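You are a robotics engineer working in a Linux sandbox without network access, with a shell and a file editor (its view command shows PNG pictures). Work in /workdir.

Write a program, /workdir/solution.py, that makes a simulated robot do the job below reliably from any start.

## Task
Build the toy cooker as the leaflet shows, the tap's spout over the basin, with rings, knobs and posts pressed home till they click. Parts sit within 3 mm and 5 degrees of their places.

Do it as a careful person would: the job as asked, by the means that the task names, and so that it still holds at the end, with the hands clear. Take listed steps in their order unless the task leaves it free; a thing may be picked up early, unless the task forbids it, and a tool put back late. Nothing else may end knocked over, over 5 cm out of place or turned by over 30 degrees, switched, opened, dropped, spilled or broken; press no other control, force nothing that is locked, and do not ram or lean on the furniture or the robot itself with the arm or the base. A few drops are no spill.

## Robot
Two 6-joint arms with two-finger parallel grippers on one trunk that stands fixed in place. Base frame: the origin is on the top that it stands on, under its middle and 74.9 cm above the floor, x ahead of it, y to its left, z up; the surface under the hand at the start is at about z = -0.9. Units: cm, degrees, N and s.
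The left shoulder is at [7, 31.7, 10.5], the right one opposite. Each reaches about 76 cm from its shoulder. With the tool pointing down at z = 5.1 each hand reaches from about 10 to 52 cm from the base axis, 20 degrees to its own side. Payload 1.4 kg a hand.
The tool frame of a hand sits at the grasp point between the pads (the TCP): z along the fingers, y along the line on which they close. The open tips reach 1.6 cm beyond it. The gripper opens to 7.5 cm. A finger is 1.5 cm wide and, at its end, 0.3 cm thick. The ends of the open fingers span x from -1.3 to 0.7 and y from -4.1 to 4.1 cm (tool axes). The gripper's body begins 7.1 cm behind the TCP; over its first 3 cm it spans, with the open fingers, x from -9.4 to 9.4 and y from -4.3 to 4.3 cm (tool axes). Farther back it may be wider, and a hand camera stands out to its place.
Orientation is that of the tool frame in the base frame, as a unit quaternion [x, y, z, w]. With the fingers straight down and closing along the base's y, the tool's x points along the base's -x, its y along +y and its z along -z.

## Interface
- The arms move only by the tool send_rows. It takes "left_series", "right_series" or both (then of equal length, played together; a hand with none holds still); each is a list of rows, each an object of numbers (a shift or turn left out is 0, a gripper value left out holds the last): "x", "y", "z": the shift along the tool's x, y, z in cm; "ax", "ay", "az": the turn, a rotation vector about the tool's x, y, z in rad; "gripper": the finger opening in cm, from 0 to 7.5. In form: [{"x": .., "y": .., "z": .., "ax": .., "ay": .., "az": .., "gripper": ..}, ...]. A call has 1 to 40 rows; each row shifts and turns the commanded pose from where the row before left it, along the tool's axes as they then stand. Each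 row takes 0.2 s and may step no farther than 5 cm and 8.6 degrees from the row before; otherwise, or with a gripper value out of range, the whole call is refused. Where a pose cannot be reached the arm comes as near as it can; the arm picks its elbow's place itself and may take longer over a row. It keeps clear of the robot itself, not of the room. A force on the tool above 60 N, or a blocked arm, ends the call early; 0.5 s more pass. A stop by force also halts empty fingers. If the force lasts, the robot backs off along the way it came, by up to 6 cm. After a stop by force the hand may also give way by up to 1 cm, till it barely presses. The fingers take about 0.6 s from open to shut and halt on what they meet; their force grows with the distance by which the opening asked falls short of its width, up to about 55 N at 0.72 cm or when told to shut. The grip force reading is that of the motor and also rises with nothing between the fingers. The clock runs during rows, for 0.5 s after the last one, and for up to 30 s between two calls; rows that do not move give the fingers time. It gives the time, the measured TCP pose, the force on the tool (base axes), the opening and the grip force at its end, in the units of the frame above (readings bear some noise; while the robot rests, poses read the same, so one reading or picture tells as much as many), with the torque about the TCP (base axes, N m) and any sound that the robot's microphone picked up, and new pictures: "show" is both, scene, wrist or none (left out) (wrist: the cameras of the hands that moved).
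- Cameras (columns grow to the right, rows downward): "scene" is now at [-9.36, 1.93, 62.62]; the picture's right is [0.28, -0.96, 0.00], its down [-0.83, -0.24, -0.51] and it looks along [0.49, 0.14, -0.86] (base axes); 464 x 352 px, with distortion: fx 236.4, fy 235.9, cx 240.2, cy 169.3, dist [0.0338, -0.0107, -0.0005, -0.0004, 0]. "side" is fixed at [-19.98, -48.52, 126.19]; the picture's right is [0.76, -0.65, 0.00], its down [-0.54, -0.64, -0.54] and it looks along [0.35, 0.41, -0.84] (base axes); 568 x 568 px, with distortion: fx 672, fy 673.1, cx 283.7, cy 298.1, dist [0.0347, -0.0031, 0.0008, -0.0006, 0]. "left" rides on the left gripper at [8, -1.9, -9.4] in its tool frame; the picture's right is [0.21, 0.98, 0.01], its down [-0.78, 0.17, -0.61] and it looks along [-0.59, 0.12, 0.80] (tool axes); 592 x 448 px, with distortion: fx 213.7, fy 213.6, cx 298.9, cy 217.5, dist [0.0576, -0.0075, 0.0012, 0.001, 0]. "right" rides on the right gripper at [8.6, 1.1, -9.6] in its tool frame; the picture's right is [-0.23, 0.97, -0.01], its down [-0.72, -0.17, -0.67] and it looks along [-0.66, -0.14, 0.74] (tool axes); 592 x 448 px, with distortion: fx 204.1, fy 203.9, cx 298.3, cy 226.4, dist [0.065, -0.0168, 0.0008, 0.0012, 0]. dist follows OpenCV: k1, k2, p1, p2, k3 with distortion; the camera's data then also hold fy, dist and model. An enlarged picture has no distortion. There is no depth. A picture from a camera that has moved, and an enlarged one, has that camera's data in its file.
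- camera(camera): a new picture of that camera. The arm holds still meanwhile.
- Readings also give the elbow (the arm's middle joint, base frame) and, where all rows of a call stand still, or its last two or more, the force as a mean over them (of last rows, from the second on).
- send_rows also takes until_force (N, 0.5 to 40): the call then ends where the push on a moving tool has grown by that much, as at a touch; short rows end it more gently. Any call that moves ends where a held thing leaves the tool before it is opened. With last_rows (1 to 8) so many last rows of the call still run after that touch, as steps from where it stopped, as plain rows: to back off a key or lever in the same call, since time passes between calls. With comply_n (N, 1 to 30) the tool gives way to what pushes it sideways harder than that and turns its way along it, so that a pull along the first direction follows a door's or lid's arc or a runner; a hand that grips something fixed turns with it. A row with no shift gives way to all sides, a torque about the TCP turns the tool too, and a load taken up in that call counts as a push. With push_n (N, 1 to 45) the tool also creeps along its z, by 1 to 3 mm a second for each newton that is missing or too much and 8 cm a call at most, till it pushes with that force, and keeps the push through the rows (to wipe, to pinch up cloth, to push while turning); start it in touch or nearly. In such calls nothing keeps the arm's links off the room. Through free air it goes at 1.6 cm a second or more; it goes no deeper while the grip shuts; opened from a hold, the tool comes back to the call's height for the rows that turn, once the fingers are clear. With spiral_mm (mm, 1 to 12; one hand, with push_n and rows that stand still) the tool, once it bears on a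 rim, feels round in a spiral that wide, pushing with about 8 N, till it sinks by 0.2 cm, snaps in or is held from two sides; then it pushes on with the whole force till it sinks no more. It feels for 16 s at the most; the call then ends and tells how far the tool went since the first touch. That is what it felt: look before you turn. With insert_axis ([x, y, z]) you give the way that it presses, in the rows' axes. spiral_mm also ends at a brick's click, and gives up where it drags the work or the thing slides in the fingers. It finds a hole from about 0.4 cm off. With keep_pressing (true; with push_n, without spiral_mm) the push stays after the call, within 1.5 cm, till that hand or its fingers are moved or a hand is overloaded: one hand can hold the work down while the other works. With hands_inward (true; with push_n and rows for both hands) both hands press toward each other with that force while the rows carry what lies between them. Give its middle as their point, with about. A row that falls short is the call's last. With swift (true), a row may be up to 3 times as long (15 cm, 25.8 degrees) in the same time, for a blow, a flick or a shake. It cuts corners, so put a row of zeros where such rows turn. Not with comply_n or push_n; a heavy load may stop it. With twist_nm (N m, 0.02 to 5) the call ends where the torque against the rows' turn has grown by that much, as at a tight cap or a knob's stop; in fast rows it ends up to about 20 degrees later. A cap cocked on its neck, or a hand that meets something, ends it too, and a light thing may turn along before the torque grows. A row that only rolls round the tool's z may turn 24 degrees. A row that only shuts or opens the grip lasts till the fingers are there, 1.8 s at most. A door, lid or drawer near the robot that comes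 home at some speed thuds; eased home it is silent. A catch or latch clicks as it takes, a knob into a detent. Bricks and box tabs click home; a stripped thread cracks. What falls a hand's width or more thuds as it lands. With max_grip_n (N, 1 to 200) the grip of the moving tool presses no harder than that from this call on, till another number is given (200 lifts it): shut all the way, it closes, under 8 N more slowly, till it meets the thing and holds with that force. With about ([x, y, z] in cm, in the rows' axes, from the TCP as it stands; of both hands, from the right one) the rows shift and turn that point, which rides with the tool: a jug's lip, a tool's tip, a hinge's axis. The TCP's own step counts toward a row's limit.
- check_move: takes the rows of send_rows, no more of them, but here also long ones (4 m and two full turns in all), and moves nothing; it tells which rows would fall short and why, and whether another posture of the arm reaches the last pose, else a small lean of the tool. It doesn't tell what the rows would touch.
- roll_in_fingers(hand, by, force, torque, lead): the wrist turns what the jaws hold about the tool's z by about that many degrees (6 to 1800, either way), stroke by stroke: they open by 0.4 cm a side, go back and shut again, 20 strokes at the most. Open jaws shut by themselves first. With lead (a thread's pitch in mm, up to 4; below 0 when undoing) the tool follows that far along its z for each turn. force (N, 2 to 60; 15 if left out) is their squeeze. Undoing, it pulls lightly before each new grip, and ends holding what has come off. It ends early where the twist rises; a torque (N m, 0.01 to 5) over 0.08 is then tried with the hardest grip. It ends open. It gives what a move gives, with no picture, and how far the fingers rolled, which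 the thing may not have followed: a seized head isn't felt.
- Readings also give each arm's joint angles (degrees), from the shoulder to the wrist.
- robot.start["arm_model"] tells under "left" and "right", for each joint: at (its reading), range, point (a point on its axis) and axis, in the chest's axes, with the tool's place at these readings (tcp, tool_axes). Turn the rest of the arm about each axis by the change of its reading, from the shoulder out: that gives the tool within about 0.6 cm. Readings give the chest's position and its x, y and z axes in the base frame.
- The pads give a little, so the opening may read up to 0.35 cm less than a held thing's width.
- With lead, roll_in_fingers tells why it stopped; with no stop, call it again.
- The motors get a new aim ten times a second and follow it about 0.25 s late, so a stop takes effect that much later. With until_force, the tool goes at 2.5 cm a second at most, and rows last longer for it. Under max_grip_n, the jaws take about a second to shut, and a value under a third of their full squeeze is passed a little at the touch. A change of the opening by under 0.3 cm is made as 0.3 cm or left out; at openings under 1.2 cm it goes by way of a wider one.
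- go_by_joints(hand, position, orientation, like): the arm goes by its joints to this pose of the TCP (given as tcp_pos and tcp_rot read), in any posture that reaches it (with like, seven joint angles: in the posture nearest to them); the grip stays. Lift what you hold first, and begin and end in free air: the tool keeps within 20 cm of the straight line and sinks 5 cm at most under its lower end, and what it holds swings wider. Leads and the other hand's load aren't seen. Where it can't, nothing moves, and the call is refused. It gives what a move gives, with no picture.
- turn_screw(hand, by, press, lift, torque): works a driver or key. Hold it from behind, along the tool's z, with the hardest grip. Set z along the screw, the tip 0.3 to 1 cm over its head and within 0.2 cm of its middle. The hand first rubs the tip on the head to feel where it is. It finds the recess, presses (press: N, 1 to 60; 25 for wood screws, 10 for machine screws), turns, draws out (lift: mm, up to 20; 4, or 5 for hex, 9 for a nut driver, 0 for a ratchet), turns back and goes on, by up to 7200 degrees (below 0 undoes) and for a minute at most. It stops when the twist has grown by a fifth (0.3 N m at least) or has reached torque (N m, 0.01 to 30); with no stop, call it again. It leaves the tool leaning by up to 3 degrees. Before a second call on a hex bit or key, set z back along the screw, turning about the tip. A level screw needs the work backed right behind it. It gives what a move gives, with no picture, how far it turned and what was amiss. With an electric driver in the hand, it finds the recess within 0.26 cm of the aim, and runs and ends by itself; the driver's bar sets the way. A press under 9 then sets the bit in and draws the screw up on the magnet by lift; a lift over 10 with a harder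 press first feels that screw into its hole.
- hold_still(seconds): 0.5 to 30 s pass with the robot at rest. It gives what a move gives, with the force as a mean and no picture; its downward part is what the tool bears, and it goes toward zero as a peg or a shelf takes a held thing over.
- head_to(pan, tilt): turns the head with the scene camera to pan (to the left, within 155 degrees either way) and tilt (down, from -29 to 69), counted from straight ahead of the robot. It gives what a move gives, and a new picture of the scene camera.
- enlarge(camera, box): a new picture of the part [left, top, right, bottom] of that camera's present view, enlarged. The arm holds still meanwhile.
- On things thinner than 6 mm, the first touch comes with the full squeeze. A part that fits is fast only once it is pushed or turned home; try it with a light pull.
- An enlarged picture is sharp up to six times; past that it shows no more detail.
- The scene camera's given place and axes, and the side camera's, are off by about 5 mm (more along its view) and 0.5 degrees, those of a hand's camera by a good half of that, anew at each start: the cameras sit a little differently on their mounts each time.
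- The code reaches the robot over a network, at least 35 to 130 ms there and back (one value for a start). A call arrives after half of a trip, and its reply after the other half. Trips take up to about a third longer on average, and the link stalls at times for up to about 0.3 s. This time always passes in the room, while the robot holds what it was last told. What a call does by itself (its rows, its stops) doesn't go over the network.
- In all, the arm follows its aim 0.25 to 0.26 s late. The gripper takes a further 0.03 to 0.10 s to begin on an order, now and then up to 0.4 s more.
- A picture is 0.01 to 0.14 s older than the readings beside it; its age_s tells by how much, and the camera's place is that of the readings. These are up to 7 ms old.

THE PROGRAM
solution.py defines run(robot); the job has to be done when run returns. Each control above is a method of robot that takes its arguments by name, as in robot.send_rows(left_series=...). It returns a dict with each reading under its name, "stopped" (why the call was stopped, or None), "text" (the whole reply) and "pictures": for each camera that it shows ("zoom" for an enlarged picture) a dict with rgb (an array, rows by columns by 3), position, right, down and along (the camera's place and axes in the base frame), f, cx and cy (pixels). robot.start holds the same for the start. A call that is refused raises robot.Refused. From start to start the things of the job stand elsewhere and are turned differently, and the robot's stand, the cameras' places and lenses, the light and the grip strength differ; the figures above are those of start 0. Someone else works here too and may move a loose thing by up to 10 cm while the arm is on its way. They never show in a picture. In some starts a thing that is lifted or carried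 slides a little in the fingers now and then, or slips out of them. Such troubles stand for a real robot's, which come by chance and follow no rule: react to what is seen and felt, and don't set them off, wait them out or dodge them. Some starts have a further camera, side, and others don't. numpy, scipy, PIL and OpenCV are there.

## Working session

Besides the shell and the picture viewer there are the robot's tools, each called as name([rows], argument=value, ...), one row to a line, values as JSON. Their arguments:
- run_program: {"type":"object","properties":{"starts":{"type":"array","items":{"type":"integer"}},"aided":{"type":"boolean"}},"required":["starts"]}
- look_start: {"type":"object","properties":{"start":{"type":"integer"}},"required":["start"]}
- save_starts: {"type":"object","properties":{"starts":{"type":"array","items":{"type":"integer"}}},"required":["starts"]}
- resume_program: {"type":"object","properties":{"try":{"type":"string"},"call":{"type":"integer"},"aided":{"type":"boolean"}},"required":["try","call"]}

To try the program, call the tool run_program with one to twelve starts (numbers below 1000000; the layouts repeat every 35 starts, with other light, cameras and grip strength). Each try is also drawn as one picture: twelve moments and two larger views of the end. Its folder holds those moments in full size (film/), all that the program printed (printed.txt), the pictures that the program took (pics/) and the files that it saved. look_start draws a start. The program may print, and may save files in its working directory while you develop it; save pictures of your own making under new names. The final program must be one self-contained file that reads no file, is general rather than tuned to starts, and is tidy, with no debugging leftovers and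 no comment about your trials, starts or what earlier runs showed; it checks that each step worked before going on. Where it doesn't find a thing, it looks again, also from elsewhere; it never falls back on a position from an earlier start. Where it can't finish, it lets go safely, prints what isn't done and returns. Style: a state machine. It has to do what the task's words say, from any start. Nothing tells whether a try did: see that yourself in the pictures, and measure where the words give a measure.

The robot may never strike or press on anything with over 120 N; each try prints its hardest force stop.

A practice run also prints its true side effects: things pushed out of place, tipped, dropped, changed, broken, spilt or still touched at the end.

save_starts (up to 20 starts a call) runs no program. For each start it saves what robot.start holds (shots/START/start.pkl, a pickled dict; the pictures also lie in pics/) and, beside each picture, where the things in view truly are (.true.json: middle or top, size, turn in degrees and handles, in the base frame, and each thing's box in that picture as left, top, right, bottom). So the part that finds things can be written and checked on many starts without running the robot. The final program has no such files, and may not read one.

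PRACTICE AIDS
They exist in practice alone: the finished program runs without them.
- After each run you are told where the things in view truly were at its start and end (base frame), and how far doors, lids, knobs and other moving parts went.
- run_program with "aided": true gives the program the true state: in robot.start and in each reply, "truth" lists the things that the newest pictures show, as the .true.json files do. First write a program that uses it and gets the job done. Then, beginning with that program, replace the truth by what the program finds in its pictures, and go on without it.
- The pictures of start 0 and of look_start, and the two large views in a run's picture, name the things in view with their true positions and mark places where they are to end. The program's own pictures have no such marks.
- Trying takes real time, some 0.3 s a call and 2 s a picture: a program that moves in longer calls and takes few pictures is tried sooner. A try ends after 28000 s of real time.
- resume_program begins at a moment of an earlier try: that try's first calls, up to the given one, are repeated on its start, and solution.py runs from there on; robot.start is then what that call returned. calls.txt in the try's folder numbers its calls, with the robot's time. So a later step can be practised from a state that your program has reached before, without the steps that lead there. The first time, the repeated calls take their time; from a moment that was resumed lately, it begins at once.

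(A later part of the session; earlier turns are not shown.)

View /workdir/v/a.png

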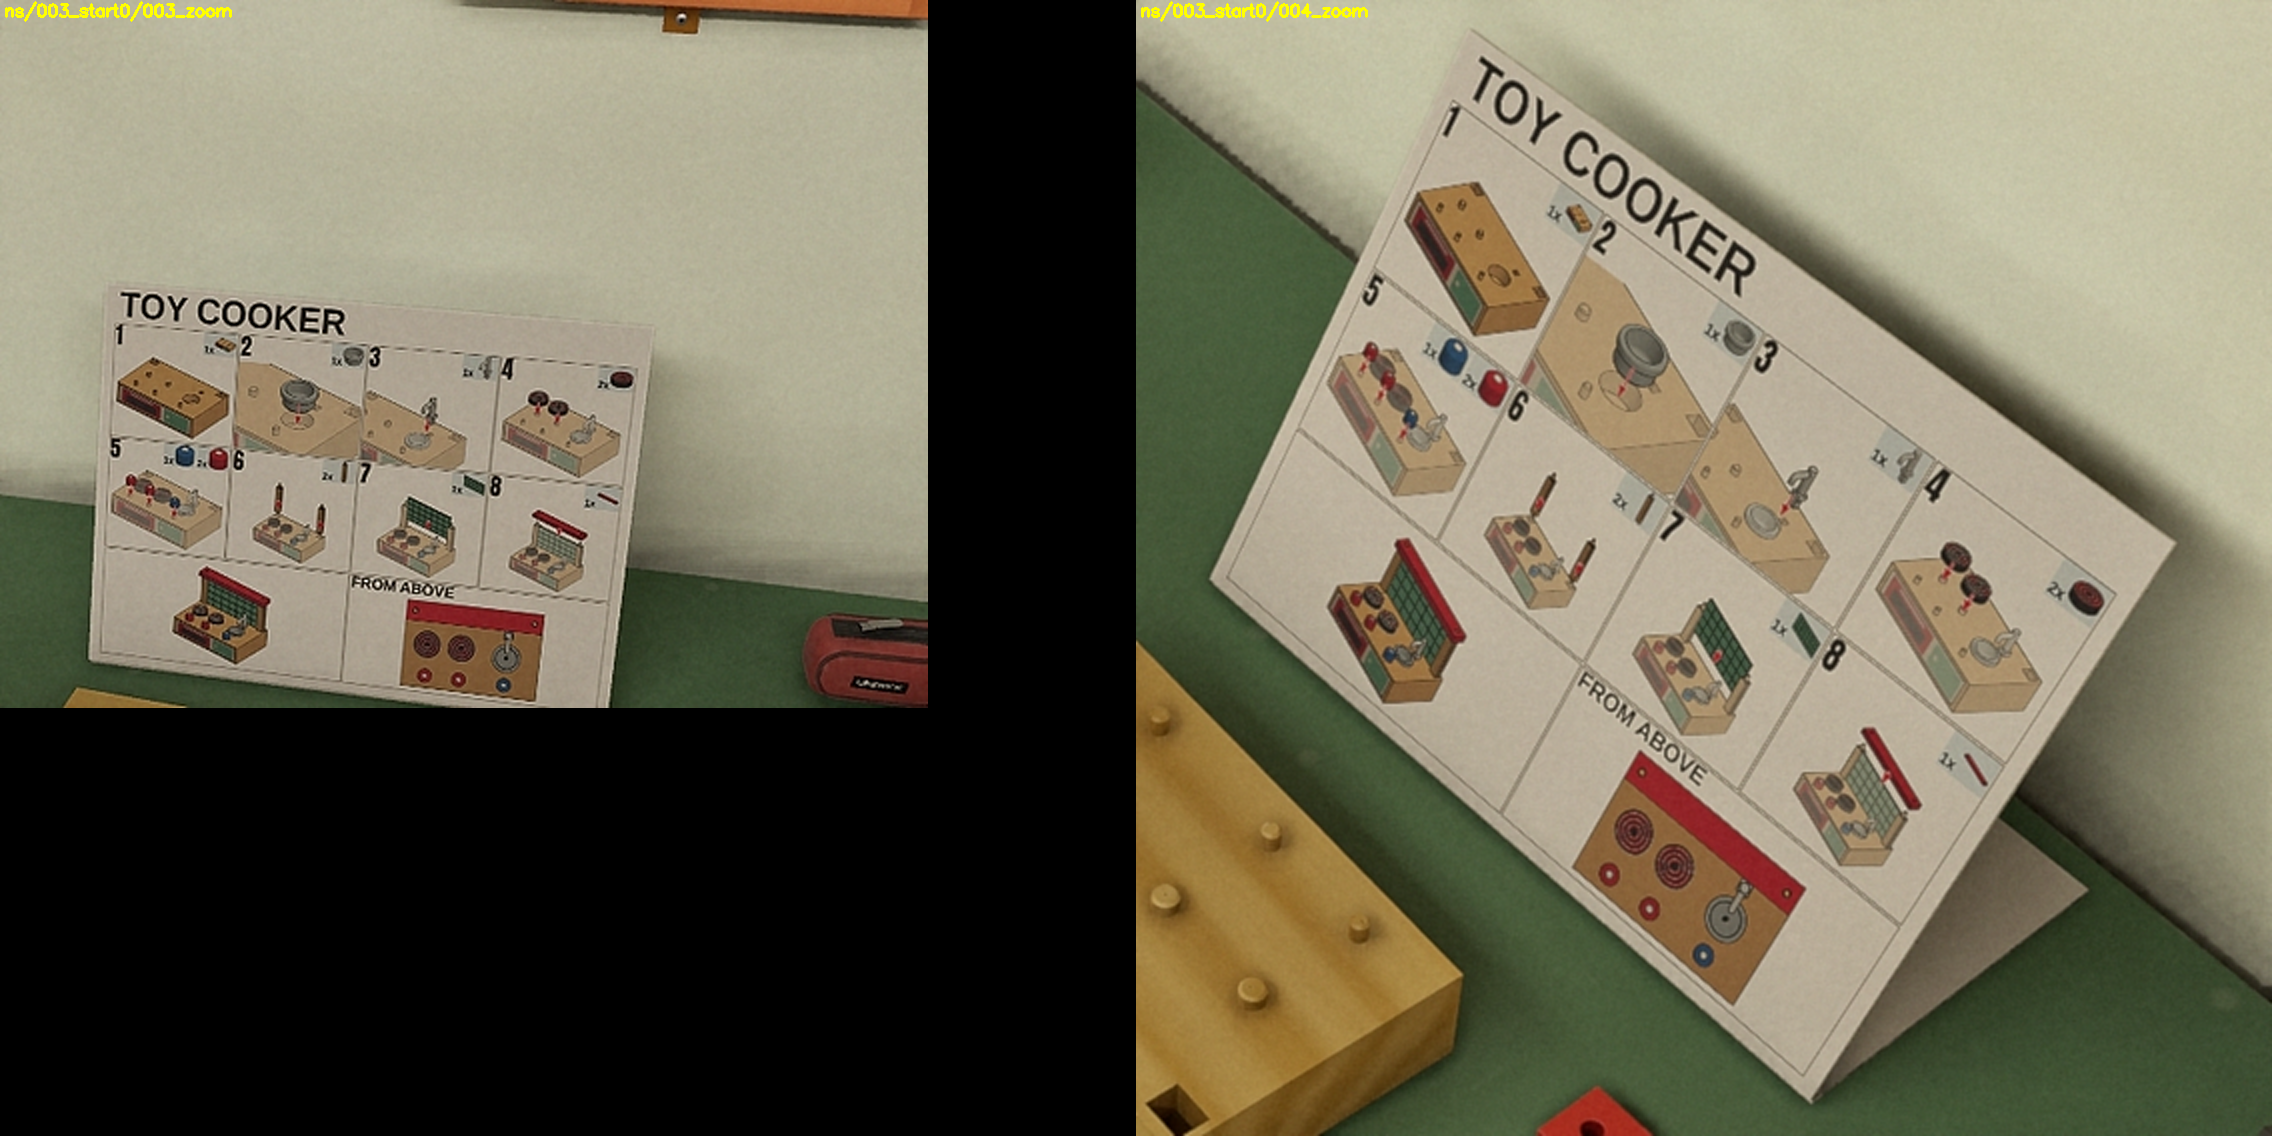

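View /workdir/v/d.png

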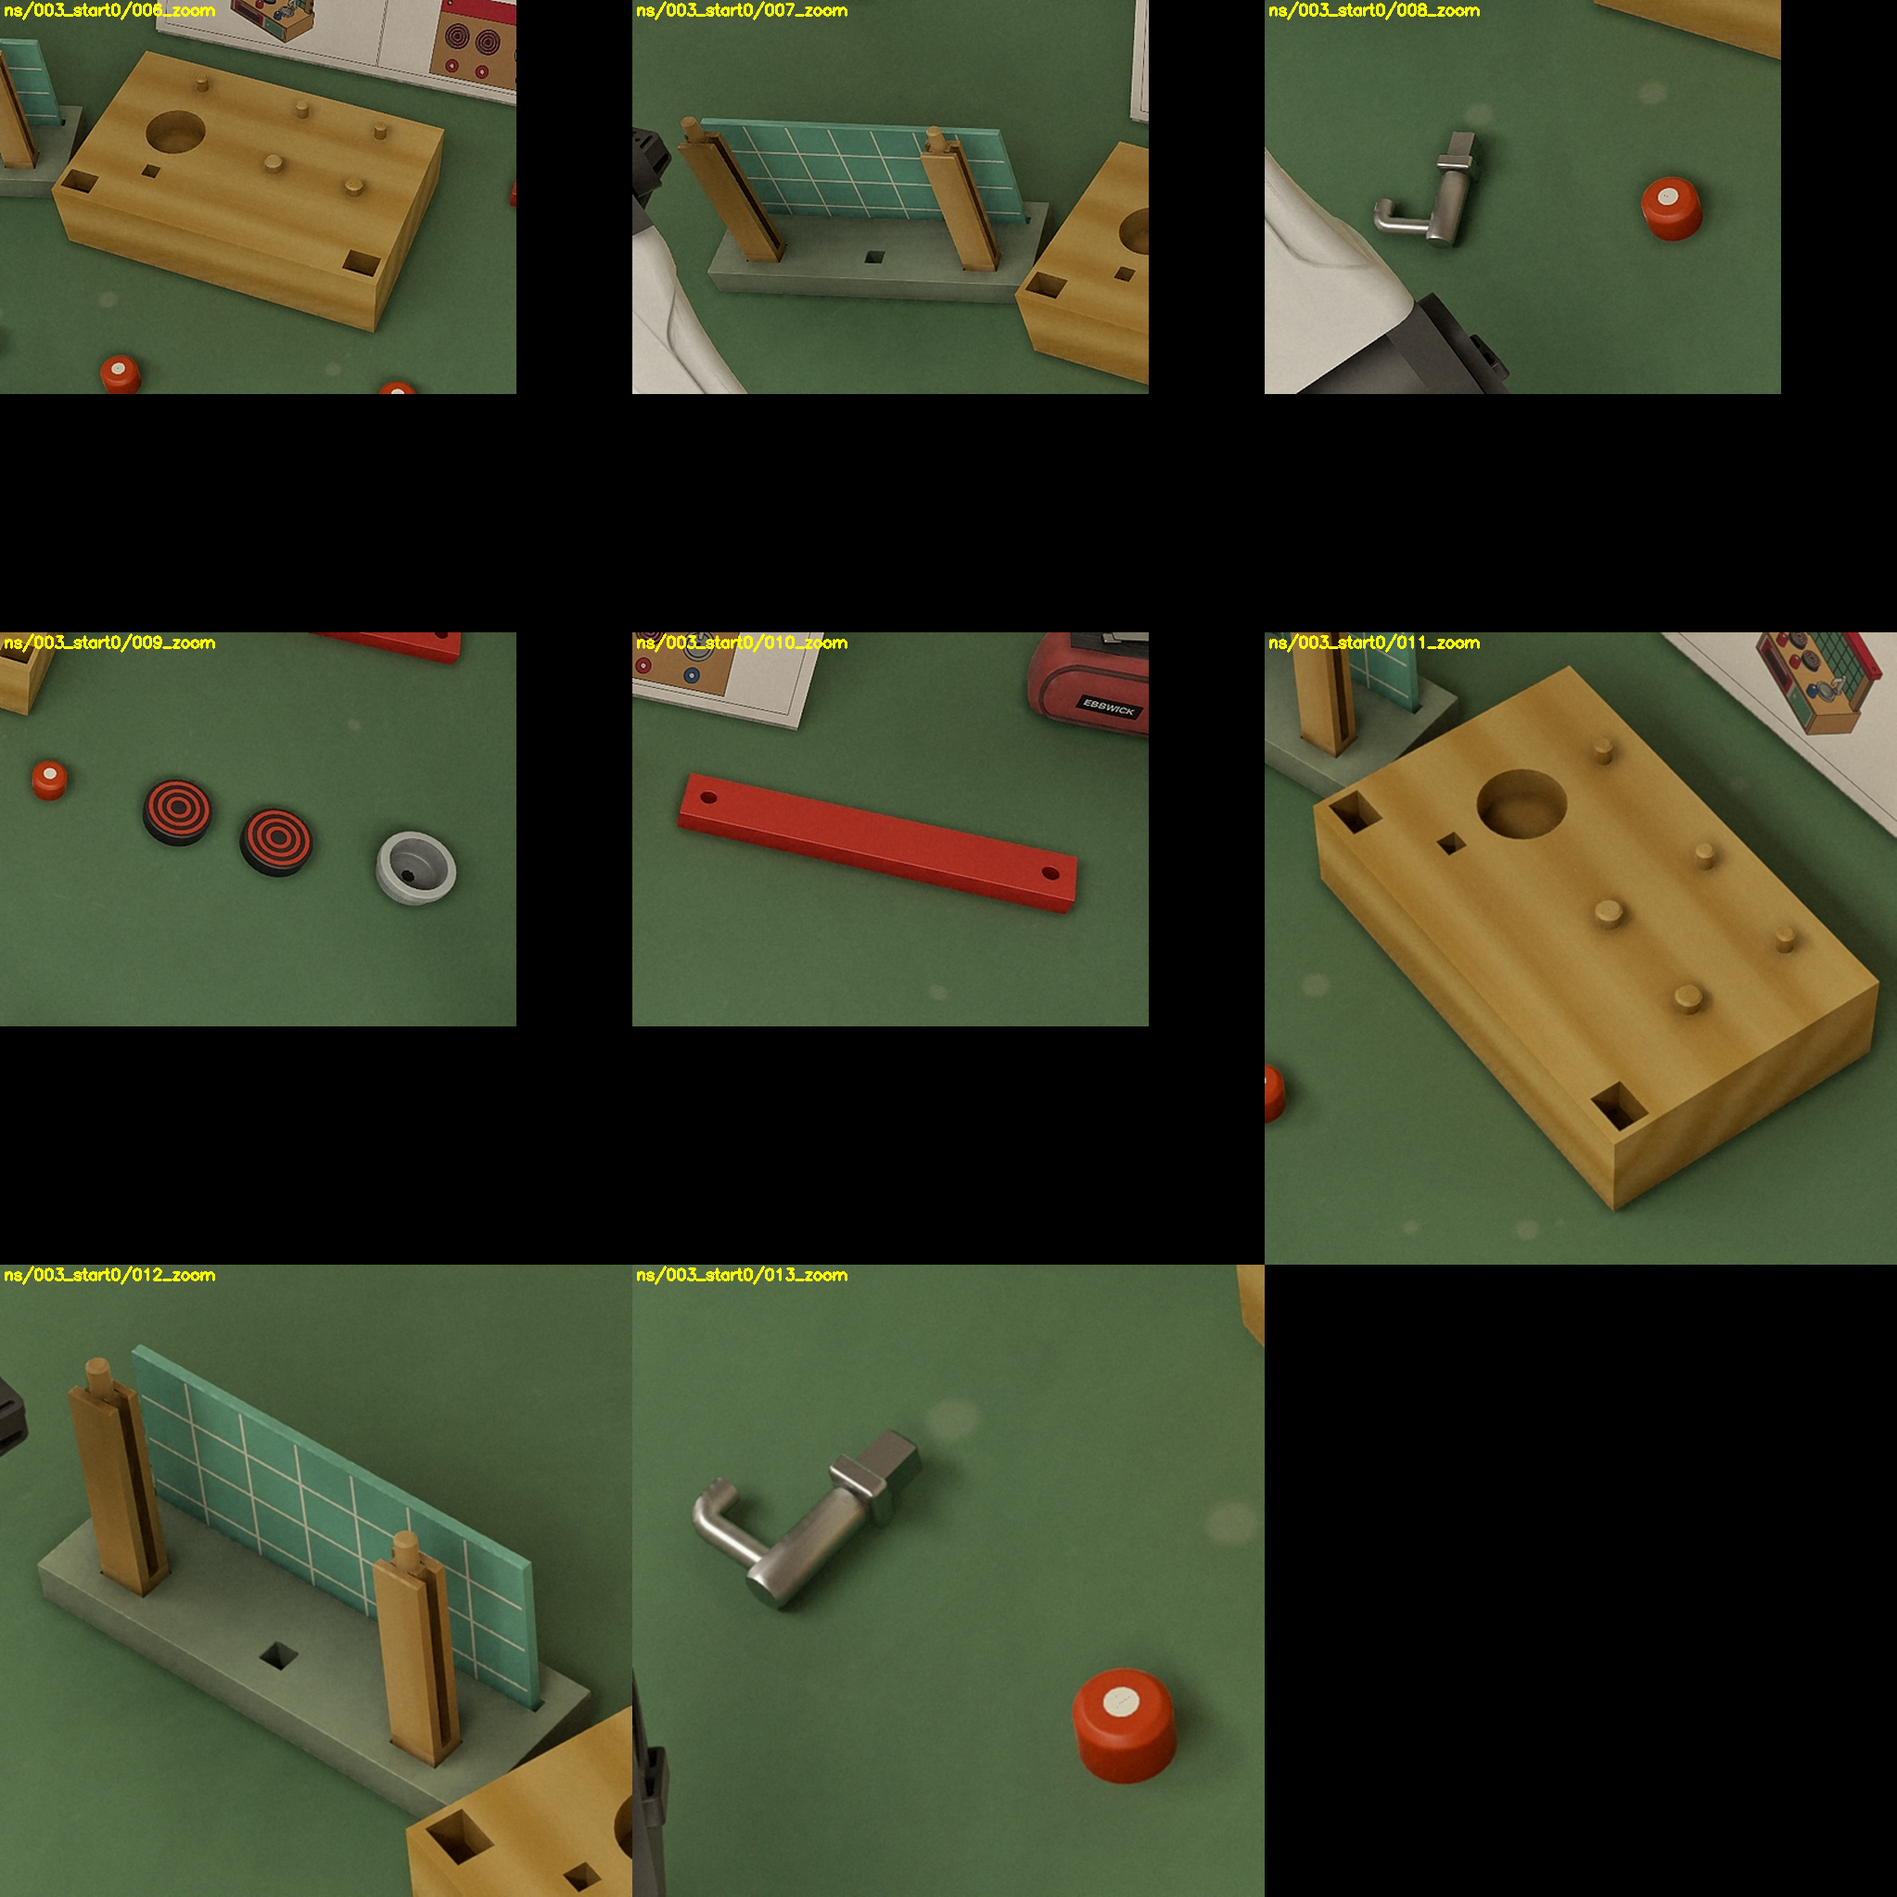

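```bash
cd /workdir; cat > tr.py <<'E'
import json,glob,pickle,numpy as np
def truth(s):
    best=[]
    for c in ('side','scene','left','right'):
        try: t=json.load(open(f'shots/{s}/pics/000_{c}.true.json'))['things']
        except FileNotFoundError: continue
        for x in t:
            if not any(x['name']==y['name'] and x['centre']==y['centre'] for y in best): best.append(x)
    return best
if __name__=='__main__':
    for s in range(35):
        T=truth(s)
        g=lambda n:[x for x in T if x['name']==n]
        f=lambda x:'(%.0f,%.0f)'%tuple(x['centre'][:2])
        fy=lambda x:'(%.0f,%.0f,%.0f)'%(*x['centre'][:2],x['yaw'])
        print(s,'blk',*[fy(x) for x in g('toy cooker block')],'rest',*[fy(x) for x in g('parts rest')],'tap',*[fy(x)+str(x['tilt']) for x in g('toy tap')],'plk',*[fy(x) for x in g('red toy plank')],'bas',*[f(x) for x in g('toy sink basin')],'rng',*[f(x) for x in g('toy hob ring')],'rk',*[f(x) for x in g('red toy knob')],'bk',*[f(x) for x in g('blue toy knob')], len(T))
E
python3 tr.py; python3 - <<'E'
import sys; sys.path.insert(0,'/workdir')
from tr import *
import collections
S=collections.defaultdict(list)
for s in range(35):
    for x in truth(s): S[x['name']].append(x['size']+[x['tilt']]+x['foot_top_z'])
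for k,v in S.items():
    v=np.array(v); print(k,len(v),v.min(0),v.max(0))
E
```

```text
0 blk (42,24,86) rest (40,52,-77) tap (21,40,12)93 plk (50,-9,90) bas (27,-19) rng (27,-9) (27,-2) rk (23,28) (27,8) bk (13,-22) 14
1 blk (34,32,-81) rest (67,42,-177) tap (57,12,71)93 plk (25,-11,35) bas (24,2) rng (6,15) (40,8) rk (11,20) (16,15) bk (12,8) 15
2 blk (42,6,-76) rest (28,34,-106) tap (15,36,100)93 plk (50,-22,-86) bas (40,-36) rng (42,-23) (24,-17) rk (12,2) (30,-9) bk (34,-26) 16
3 blk (31,-3,3) rest (43,25,-66) tap (28,17,5)93 plk (54,-43,146) bas (16,-48) rng (45,-21) (22,-39) rk (36,-24) (52,-19) bk (31,-35) 16
4 blk (31,19,-84) rest (33,48,-122) tap (52,34,-31)93 plk (53,-22,3) bas (50,5) rng (27,-12) (44,-3) rk (8,-2) (51,24) bk (25,-18) 15
5 blk (20,-5,-89) rest (31,30,-80) tap (40,11,-129)93 plk (50,-39,79) bas (12,-43) rng (30,-34) (45,-6) rk (25,-41) (24,-24) bk (39,-8) 16
6 blk (27,-5,-102) rest (42,30,-118) tap (38,13,-31)93 plk (44,-26,-104) bas (32,-31) rng (17,-35) (15,-46) rk (-3,-19) (43,6) bk (10,-10) 16
7 blk (36,22,-101) rest (47,49,-111) tap (24,44,84)93 plk (37,-9,-2) bas (52,23) rng (9,-14) (29,-28) rk (24,5) (21,-3) bk (17,14) 14
8 blk (28,15,89) rest (27,46,-126) tap (39,44,71)52 plk (53,-28,-73) bas (31,-31) rng (35,-4) (46,-4) rk (27,-4) (47,6) bk (18,-18) 14
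9 blk (30,18,-101) rest (28,52,-93) tap (40,39,158)93 plk (38,-16,96) bas (31,-3) rng (8,-8) (22,-10) rk (11,6) (17,-31) bk (17,4) 15
10 blk (35,12,-26) rest (52,37,-107) tap (26,39,62)93 plk (44,-20,-97) bas (39,-7) rng (30,-22) (6,-14) rk (54,-16) (22,-25) bk (14,-25) 15
11 blk (29,20,-169) rest (21,44,-78) tap (23,64,-59)93 plk (24,-10,98) bas (26,-32) rng (36,-12) (44,-27) rk (6,-8) (17,-19) bk (42,-1) 15
12 blk (30,-4,79) rest (39,27,-87) tap (17,24,119)93 plk (40,-46,73) bas (33,-31) rng (24,-35) (15,-53) rk (21,-43) (17,-22) bk (45,-11) 16
13 blk (26,8,24) rest (45,35,-98) tap (29,38,11)93 plk (43,-27,-105) bas (11,-17) rng (49,-32) (28,-33) rk (29,-23) (37,-23) bk (27,-16) 15
14 blk (30,12,28) rest (35,41,-73) tap (15,35,36)93 plk (45,-22,6) bas (36,-30) rng (14,-10) (37,-8) rk (48,-5) (17,-29) bk (19,-19) 15
15 blk (30,16,-96) rest (43,52,-89) tap (13,45,-11)93 plk (42,-12,-93) bas (15,-10) rng (10,5) (26,-33) rk (42,-29) (34,-6) bk (58,-16) 15
16 blk (31,12,-2) rest (39,41,-122) tap (59,28,-49)93 plk (32,-40,-106) bas (23,-16) rng (14,-8) (36,-6) rk (46,-23) (26,-30) bk (33,-21) 15
17 blk (29,-18,174) rest (25,6,-72) tap (38,0,96)93 plk (46,-56,-85) bas (26,-77) rng (26,-51) (53,-59) rk (44,-30) (23,-33) bk (12,-57) 15
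18 blk (24,30,-93) rest (27,60,-114) tap (50,46,-24)93 plk (40,-4,-98) bas (27,-6) rng (16,-5) (47,34) rk (14,-18) (27,10) bk (18,4) 15
19 blk (25,26,-80) rest (20,54,-92) tap (42,47,-61)93 plk (42,-10,-52) bas (28,-5) rng (57,-3) (20,4) rk (6,7) (24,-23) bk (19,-7) 15
20 blk (24,-23,112) rest (24,12,-121) tap (38,-8,-163)93 plk (50,-32,-88) bas (48,-9) rng (20,-51) (39,-53) rk (39,-42) (22,-43) bk (13,-55) 15
21 blk (28,7,10) rest (28,43,-89) tap (28,60,-8)93 plk (45,-14,-80) bas (16,-21) rng (23,-33) (12,-9) rk (52,-11) (30,-6) bk (40,-26) 15
22 blk (24,5,-78) rest (41,38,-88) tap (41,16,-153)93 plk (46,-17,-79) bas (55,-22) rng (16,-26) (42,6) rk (39,-31) (3,-9) bk (28,-30) 16
23 blk (38,11,-146) rest (52,41,-97) tap (34,35,94)93 plk (42,-28,79) bas (33,-15) rng (7,-12) (16,-20) rk (22,-7) (33,-34) bk (42,-12) 15
24 blk (35,-9,-80) rest (35,24,-128) tap (12,12,-146)93 plk (49,-40,-80) bas (34,-43) rng (22,-26) (48,-5) rk (53,-26) (60,-32) bk (22,-39) 15
25 blk (18,-3,-84) rest (44,26,-104) tap (33,1,53)93 plk (43,-48,11) bas (45,-8) rng (16,-42) (28,-19) rk (28,-35) (21,-46) bk (28,-28) 15
26 blk (21,-12,-78) rest (37,12,-81) tap (17,14,162)93 plk (58,-36,-90) bas (48,-44) rng (20,-44) (33,-58) rk (18,-34) (40,-41) bk (40,-27) 15
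27 blk (34,19,169) rest (30,51,-77) tap (48,45,-63)93 plk (39,-18,-98) bas (22,-22) rng (10,10) (49,-17) rk (26,4) (40,2) bk (29,-2) 15
28 blk (36,3,7) rest (36,32,-79) tap (24,22,-165)93 plk (58,-34,-20) bas (53,-22) rng (27,-52) (20,-38) rk (40,-37) (42,-18) bk (33,-21) 16
29 blk (39,10,-102) rest (44,40,-123) tap (24,28,36)93 plk (42,-26,-100) bas (31,-9) rng (13,-20) (17,5) rk (22,-22) (20,-14) bk (25,-35) 15
30 blk (41,24,-124) rest (48,54,-80) tap (37,66,99)93 plk (41,-18,-117) bas (12,-11) rng (26,-12) (14,-0) rk (31,6) (23,-4) bk (10,12) 15
31 blk (18,7,88) rest (25,44,-115) tap (43,35,89)93 plk (43,-27,88) bas (40,-5) rng (52,-5) (36,8) rk (54,-12) (18,-23) bk (34,-33) 15
32 blk (23,-5,-174) rest (24,27,-88) tap (28,13,93)93 plk (46,-42,-74) bas (22,-56) rng (27,-31) (23,-23) rk (32,-49) (19,-39) bk (34,-16) 16
33 blk (31,10,-106) rest (42,38,-102) tap (32,52,-146)93 plk (30,-31,169) bas (29,-15) rng (-3,-13) (16,-16) rk (38,-21) (43,6) bk (9,2) 15
34 blk (33,12,-43) rest (57,40,-161) tap (60,22,-151)93 plk (22,-14,-138) bas (-10,-7) rng (12,-7) (23,-22) rk (8,-3) (-2,11) bk (13,8) 15
toy cooker block 35 [25.1 15.8  7.1  0.  -0.9  6.5] [29.2 18.4  8.3  0.   0.   7.8]
toy sink basin 35 [ 5.2  5.2  2.4  0.  -0.9  1.6] [6.1 6.1 2.8 0.  0.  2.5]
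toy tap 35 [ 1.7  4.3  5.9 52.  -3.1  0.9] [ 1.9  5.   6.9 93.  -0.2  4.6]
tiled back board 35 [20.5  0.6  9.6  0.  -0.3  9.7] [23.9  0.6 11.3  6.   0.6 11.3]
red toy plank 35 [25.1  3.7  1.5  0.  -0.9  0.6] [29.2  4.3  1.7  0.   0.   1.6]
toy hob ring 70 [ 5.   5.   1.4  0.  -0.9  0.5] [5.8 5.8 1.6 0.  0.  1.5]
red toy knob 70 [ 2.6  2.6  1.9  0.  -0.9  1. ] [3.  3.  2.2 0.  0.  2. ]
blue toy knob 35 [ 2.6  2.6  1.9  0.  -0.9  1. ] [3.  3.  2.2 0.  0.  2. ]
grooved post 70 [ 2.2  1.7 13.3  0.  -0.3 13.4] [ 2.6  1.9 15.5  7.   0.6 15.5]
parts rest 35 [23.2  8.4  2.   0.  -0.9  1.2] [27.1  9.7  2.4  0.   0.   2.1]
pencil case 31 [19.1  5.8  5.6  0.  -0.9  4.7] [22.2  6.7  6.5  0.   0.   6.3]
leaflet 32 [38.8 17.8 24.5  0.  -0.9 24. ] [45.1 20.7 28.5  0.   0.  28.3]
ball of twine 12 [ 6.9  6.9  6.6  0.  -0.9  5.9] [ 7.9  7.9  7.6  0.  -0.1  7.1]
```

View /workdir/v/b.png

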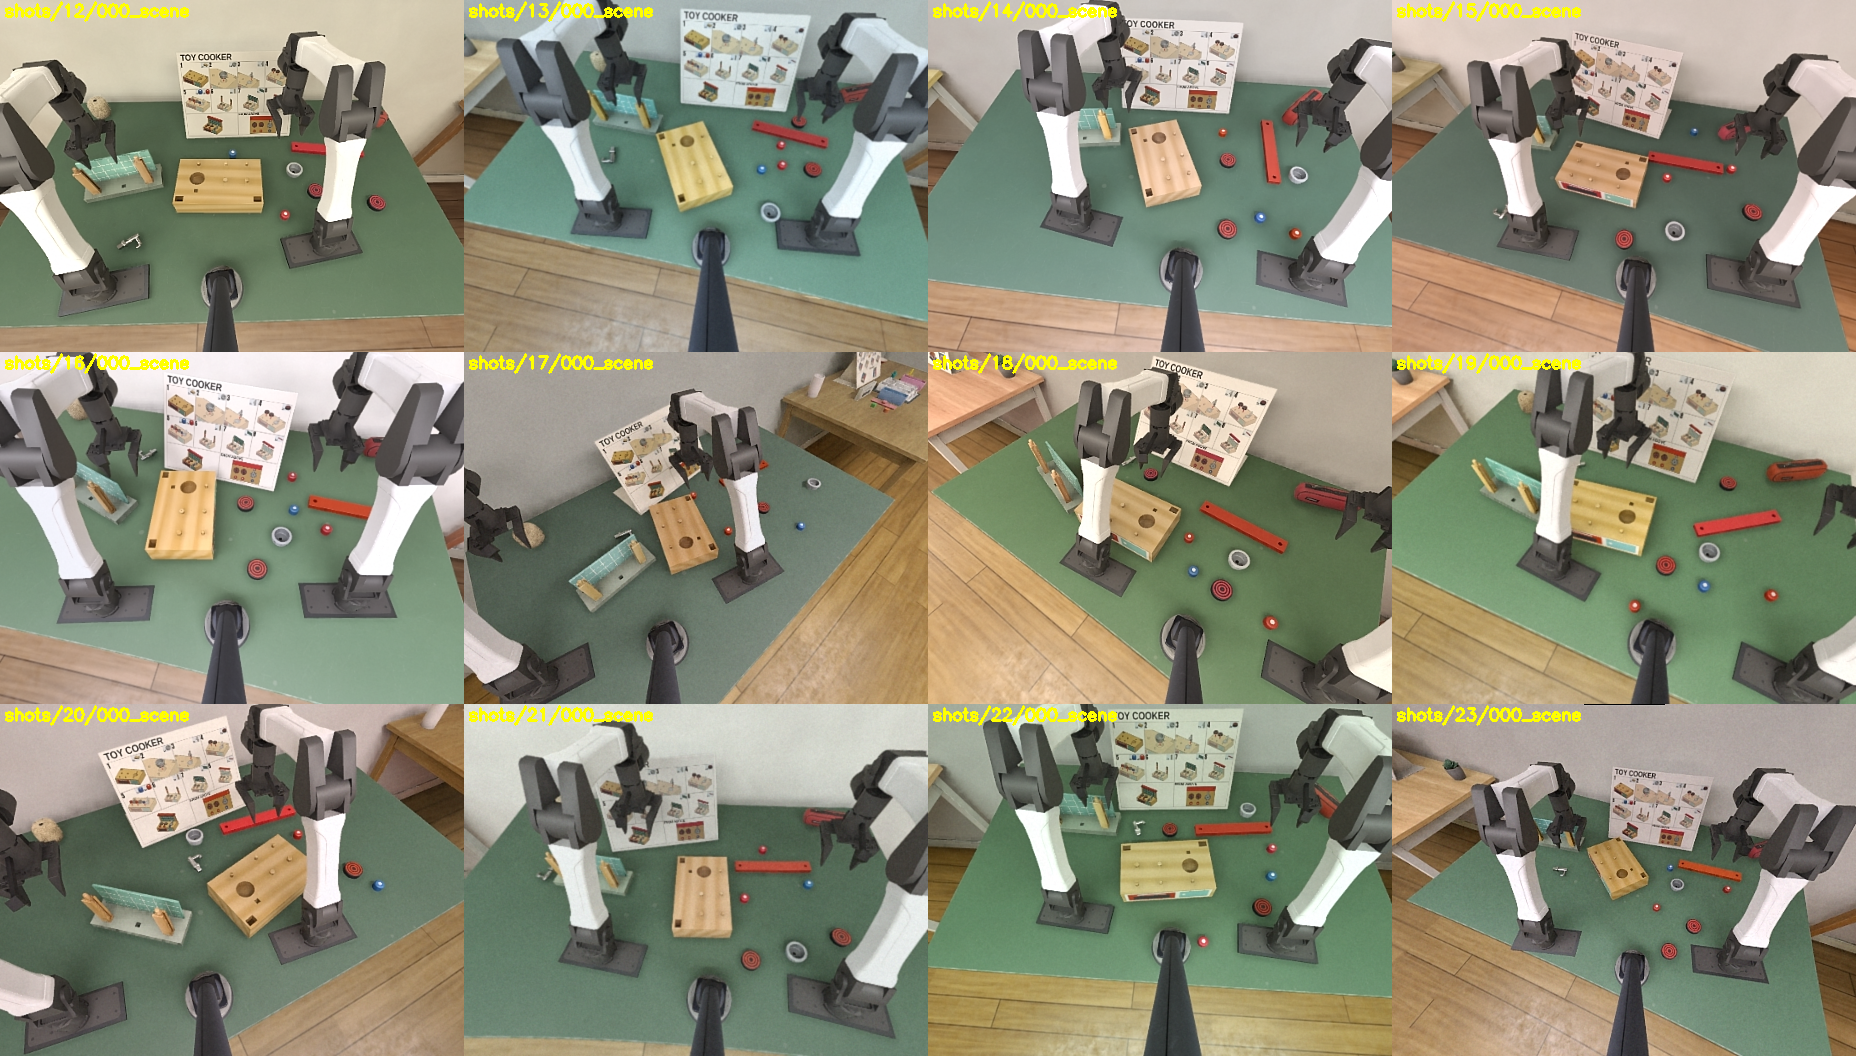

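View /workdir/v/c.png

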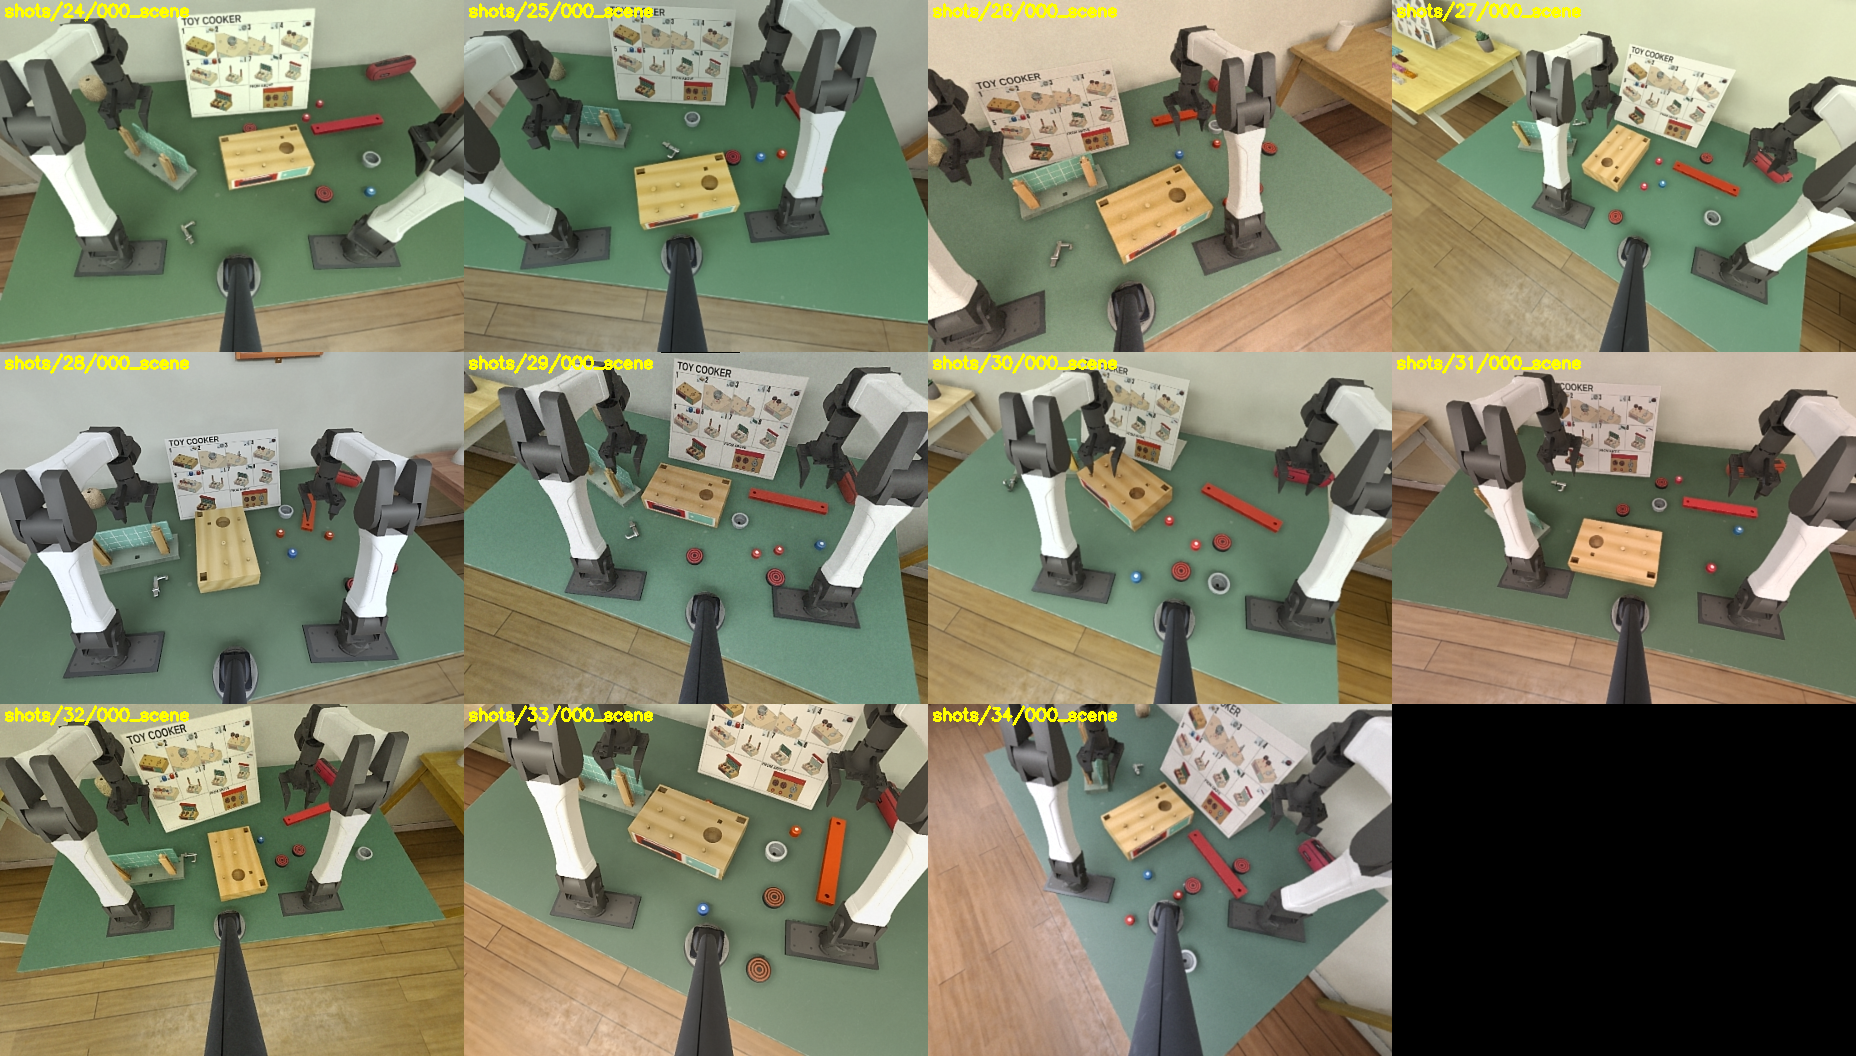

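```bash
cd /workdir; python3 - <<'E'
import pickle,numpy as np
from tr import *
np.set_printoptions(precision=2,suppress=True,linewidth=200)
for s in range(35):
    d=pickle.load(open(f'shots/{s}/start.pkl','rb'))
    T=truth(s)
    b=[x for x in T if x['name']=='toy cooker block'][0]
    p=d['pictures']
    am=d['arm_model']
    print(s,b['size'][0],b['foot_top_z'][0],'post',[x['tilt'] for x in T if x['name'] in('grooved post','tiled back board')],'L',np.round(d['left_tcp_pos']),'R',np.round(d['right_tcp_pos']),'cam',np.round(p['scene']['position']),p['scene']['f'],p['scene']['rgb'].shape[:2],p['left']['f'],p['left']['rgb'].shape[:2],'side' in p, am['left']['point'][0],am['right']['point'][0], [ (np.round(x['centre'][:2]).tolist(),x['yaw']) for x in T if x['name']=='leaflet'])
E
```

```text
0 25.9 -0.9 post [0, 0, 0] L [21. 62. 11.] R [ 40. -30.  12.] cam [-9.  2. 63.] 236.4 (352, 464) 213.7 (448, 592) True [6.0, 30.0, -4.09] [6.0, -30.0, -4.09] []
1 29.0 -0.5 post [0, 0, 0] L [39. 30. 14.] R [ 31. -30.  29.] cam [-9.  1. 63.] 192.3 (352, 464) 248.3 (448, 592) True [6.0, 30.0, -4.09] [6.0, -30.0, -4.09] [([49.0, -16.0], -157.0)]
2 25.2 -0.1 post [0, 0, 0] L [40. 30. 11.] R [ 40. -30.  12.] cam [-9.  1. 62.] 249.4 (352, 464) 242.7 (448, 592) True [6.0, 30.0, -4.09] [6.0, -30.0, -4.09] [([62.0, 17.0], -76.0)]
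3 26.9 -0.5 post [0, 0, 0] L [40. 30. 12.] R [ 40. -30.  13.] cam [-8. -1. 64.] 197.1 (352, 464) 210.4 (448, 592) True [6.0, 30.0, -4.09] [6.0, -30.0, -4.09] [([68.0, 0.0], -79.0)]
4 27.1 -0.2 post [0, 0, 0] L [40. 30. 11.] R [ 40. -30.  12.] cam [-10.   1.  62.] 194.1 (352, 464) 217.4 (448, 592) True [6.0, 30.0, -4.09] [6.0, -30.0, -4.09] [([68.0, 17.0], -98.0)]
5 25.1 -0.2 post [0, 0, 0] L [40. 30. 11.] R [ 40. -30.  12.] cam [-9. -1. 63.] 208.6 (352, 464) 225.7 (448, 592) True [6.0, 30.0, -4.09] [6.0, -30.0, -4.09] [([62.0, 3.0], -78.0)]
6 28.0 -0.7 post [5, 0, 0] L [40. 30. 10.] R [ 40. -30.  12.] cam [-10.  -1.  62.] 216.1 (352, 464) 222.0 (448, 592) True [6.0, 30.0, -4.09] [6.0, -30.0, -4.09] [([62.0, -17.0], -96.0)]
7 26.5 0.0 post [0, 0, 0] L [21. 62. 11.] R [ 39. -30.  12.] cam [-9.  1. 63.] 191.2 (352, 464) 241.9 (448, 592) True [6.0, 30.0, -4.09] [6.0, -30.0, -4.09] []
8 27.3 -0.5 post [0, 7, 0] L [24. 61. 11.] R [ 40. -30.  12.] cam [-9.  2. 63.] 189.2 (352, 464) 198.8 (448, 592) True [6.0, 30.0, -4.09] [6.0, -30.0, -4.09] []
9 25.9 -0.7 post [0, 0, 0] L [40. 30. 11.] R [ 40. -30.  12.] cam [-10.   2.  62.] 227.2 (352, 464) 254.6 (448, 592) True [6.0, 30.0, -4.09] [6.0, -30.0, -4.09] [([62.0, 8.0], -95.0)]
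10 28.5 -0.8 post [0, 0, 0] L [40. 30. 11.] R [ 40. -30.  12.] cam [-9. -0. 63.] 180.0 (352, 464) 233.7 (448, 592) True [6.0, 30.0, -4.09] [6.0, -30.0, -4.09] [([66.0, 8.0], -104.0)]
11 28.1 -0.7 post [0, 0, 0] L [40. 30. 11.] R [ 40. -30.  12.] cam [-10.   1.  62.] 239.9 (352, 464) 214.3 (448, 592) True [6.0, 30.0, -4.09] [6.0, -30.0, -4.09] [([57.0, 17.0], -81.0)]
12 26.6 -0.9 post [6, 0, 0] L [40. 30. 11.] R [ 40. -30.  12.] cam [-9. -1. 63.] 220.4 (352, 464) 216.7 (448, 592) True [6.0, 30.0, -4.09] [6.0, -30.0, -4.09] [([62.0, -16.0], -99.0)]
13 27.3 -0.9 post [0, 0, 0] L [40. 30. 15.] R [ 40. -30.  12.] cam [-9.  1. 63.] 207.2 (352, 464) 225.0 (448, 592) True [6.0, 30.0, -4.09] [6.0, -30.0, -4.09] [([66.0, -6.0], -93.0)]
14 25.9 -0.1 post [3, 0, 0] L [40. 30. 12.] R [ 40. -30.  12.] cam [-9.  2. 63.] 225.9 (352, 464) 194.0 (448, 592) True [6.0, 30.0, -4.09] [6.0, -30.0, -4.09] [([65.0, 15.0], -80.0)]
15 27.1 -0.6 post [0, 0, 0] L [40. 30. 11.] R [ 40. -30.  12.] cam [-9.  1. 63.] 209.7 (352, 464) 214.8 (448, 592) True [6.0, 30.0, -4.09] [6.0, -30.0, -4.09] [([67.0, 17.0], -102.0)]
16 27.2 -0.3 post [0, 0, 0] L [40. 30. 11.] R [ 40. -30.  12.] cam [-9. -0. 63.] 236.7 (352, 464) 240.8 (448, 592) True [6.0, 30.0, -4.09] [6.0, -30.0, -4.09] [([55.0, 0.0], -107.0)]
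17 25.2 -0.3 post [0, 0, 0] L [40. 30. 11.] R [ 40. -30.  12.] cam [-9. -3. 63.] 209.4 (352, 464) 250.4 (448, 592) True [6.0, 30.0, -4.09] [6.0, -30.0, -4.09] [([60.0, -23.0], -69.0)]
18 28.6 -0.3 post [0, 0, 0] L [40. 30. 11.] R [ 40. -30.  12.] cam [-10.   3.  63.] 219.8 (352, 464) 240.5 (448, 592) True [6.0, 30.0, -4.09] [6.0, -30.0, -4.09] [([68.0, 26.0], -95.0)]
19 26.5 -0.5 post [0, 0, 0] L [40. 30. 11.] R [ 40. -30.  12.] cam [-10.   3.  63.] 249.4 (352, 464) 236.1 (448, 592) True [6.0, 30.0, -4.09] [6.0, -30.0, -4.09] [([61.0, 29.0], -87.0)]
20 27.3 -0.4 post [0, 0, 0] L [31. 30. 13.] R [ 40. -30.  12.] cam [-9. -2. 63.] 252.1 (352, 464) 210.3 (448, 592) True [6.0, 30.0, -4.09] [6.0, -30.0, -4.09] [([63.0, -10.0], -78.0)]
21 25.3 -0.5 post [0, 0, 0] L [40. 30. 14.] R [ 40. -30.  12.] cam [-9.  1. 63.] 229.0 (352, 464) 227.4 (448, 592) True [6.0, 30.0, -4.09] [6.0, -30.0, -4.09] [([56.0, 27.0], -70.0)]
22 27.8 -0.9 post [0, 0, 0] L [40. 30. 11.] R [ 40. -30.  12.] cam [-10.   1.  62.] 214.0 (352, 464) 220.2 (448, 592) True [6.0, 30.0, -4.09] [6.0, -30.0, -4.09] [([62.0, 7.0], -81.0)]
23 25.1 0.0 post [0, 0, 0] L [40. 30. 11.] R [ 40. -30.  12.] cam [-9.  1. 63.] 180.5 (352, 464) 192.9 (448, 592) True [6.0, 30.0, -4.09] [6.0, -30.0, -4.09] [([65.0, -3.0], -96.0)]
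24 25.5 -0.6 post [0, 0, 0] L [40. 30. 12.] R [ 22. -51.  12.] cam [-9. -0. 63.] 238.5 (352, 464) 230.0 (448, 592) True [6.0, 30.0, -4.09] [6.0, -30.0, -4.09] [([67.0, -5.0], -86.0)]
25 26.4 -0.4 post [0, 0, 0] L [31. 30. 11.] R [ 40. -30.  12.] cam [-9. -1. 62.] 230.2 (352, 464) 238.9 (448, 592) True [6.0, 30.0, -4.09] [6.0, -30.0, -4.09] [([64.0, -3.0], -100.0)]
26 27.0 -0.2 post [0, 0, 0] L [40. 30. 11.] R [ 40. -30.  12.] cam [-9. -2. 63.] 239.2 (352, 464) 231.3 (448, 592) True [6.0, 30.0, -4.09] [6.0, -30.0, -4.09] [([58.0, 8.0], -88.0)]
27 26.3 -0.9 post [0, 0, 0] L [40. 30. 12.] R [ 40. -30.  13.] cam [-10.   2.  62.] 179.2 (352, 464) 232.4 (448, 592) True [6.0, 30.0, -4.09] [6.0, -30.0, -4.09] [([65.0, 8.0], -94.0)]
28 29.2 -0.7 post [0, 0, 0] L [39. 30. 14.] R [ 40. -30.  12.] cam [-8. -0. 64.] 209.7 (352, 464) 209.6 (448, 592) True [6.0, 30.0, -4.09] [6.0, -30.0, -4.09] [([64.0, 1.0], -81.0)]
29 27.0 -0.8 post [0, 0, 0] L [40. 30. 11.] R [ 40. -30.  12.] cam [-9.  1. 62.] 213.3 (352, 464) 240.3 (448, 592) True [6.0, 30.0, -4.09] [6.0, -30.0, -4.09] [([66.0, -2.0], -100.0)]
30 29.0 -0.9 post [0, 0, 0] L [40. 30. 10.] R [ 40. -30.  12.] cam [-9.  1. 63.] 219.3 (352, 464) 230.2 (448, 592) True [6.0, 30.0, -4.09] [6.0, -30.0, -4.09] [([69.0, 27.0], -104.0)]
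31 25.9 -0.2 post [0, 0, 0] L [40. 30. 12.] R [ 40. -30.  12.] cam [-9.  1. 63.] 206.7 (352, 464) 224.9 (448, 592) True [6.0, 30.0, -4.09] [6.0, -30.0, -4.09] [([63.0, 22.0], -86.0)]
32 26.2 -0.1 post [0, 0, 0] L [40. 30. 11.] R [ 40. -30.  12.] cam [-10.  -1.  62.] 175.3 (352, 464) 250.0 (448, 592) True [6.0, 30.0, -4.09] [6.0, -30.0, -4.09] [([59.0, 5.0], -73.0)]
33 28.2 -0.7 post [0, 0, 0] L [40. 30. 11.] R [ 40. -30.  12.] cam [-10.   1.  62.] 246.6 (352, 464) 234.1 (448, 592) True [6.0, 30.0, -4.09] [6.0, -30.0, -4.09] [([61.0, -10.0], -105.0)]
34 27.6 -0.9 post [0, 0, 0] L [40. 30. 12.] R [ 30. -30.  12.] cam [-10.   1.  62.] 198.7 (352, 464) 196.1 (448, 592) True [6.0, 30.0, -4.09] [6.0, -30.0, -4.09] [([55.0, -9.0], -133.0)]
```

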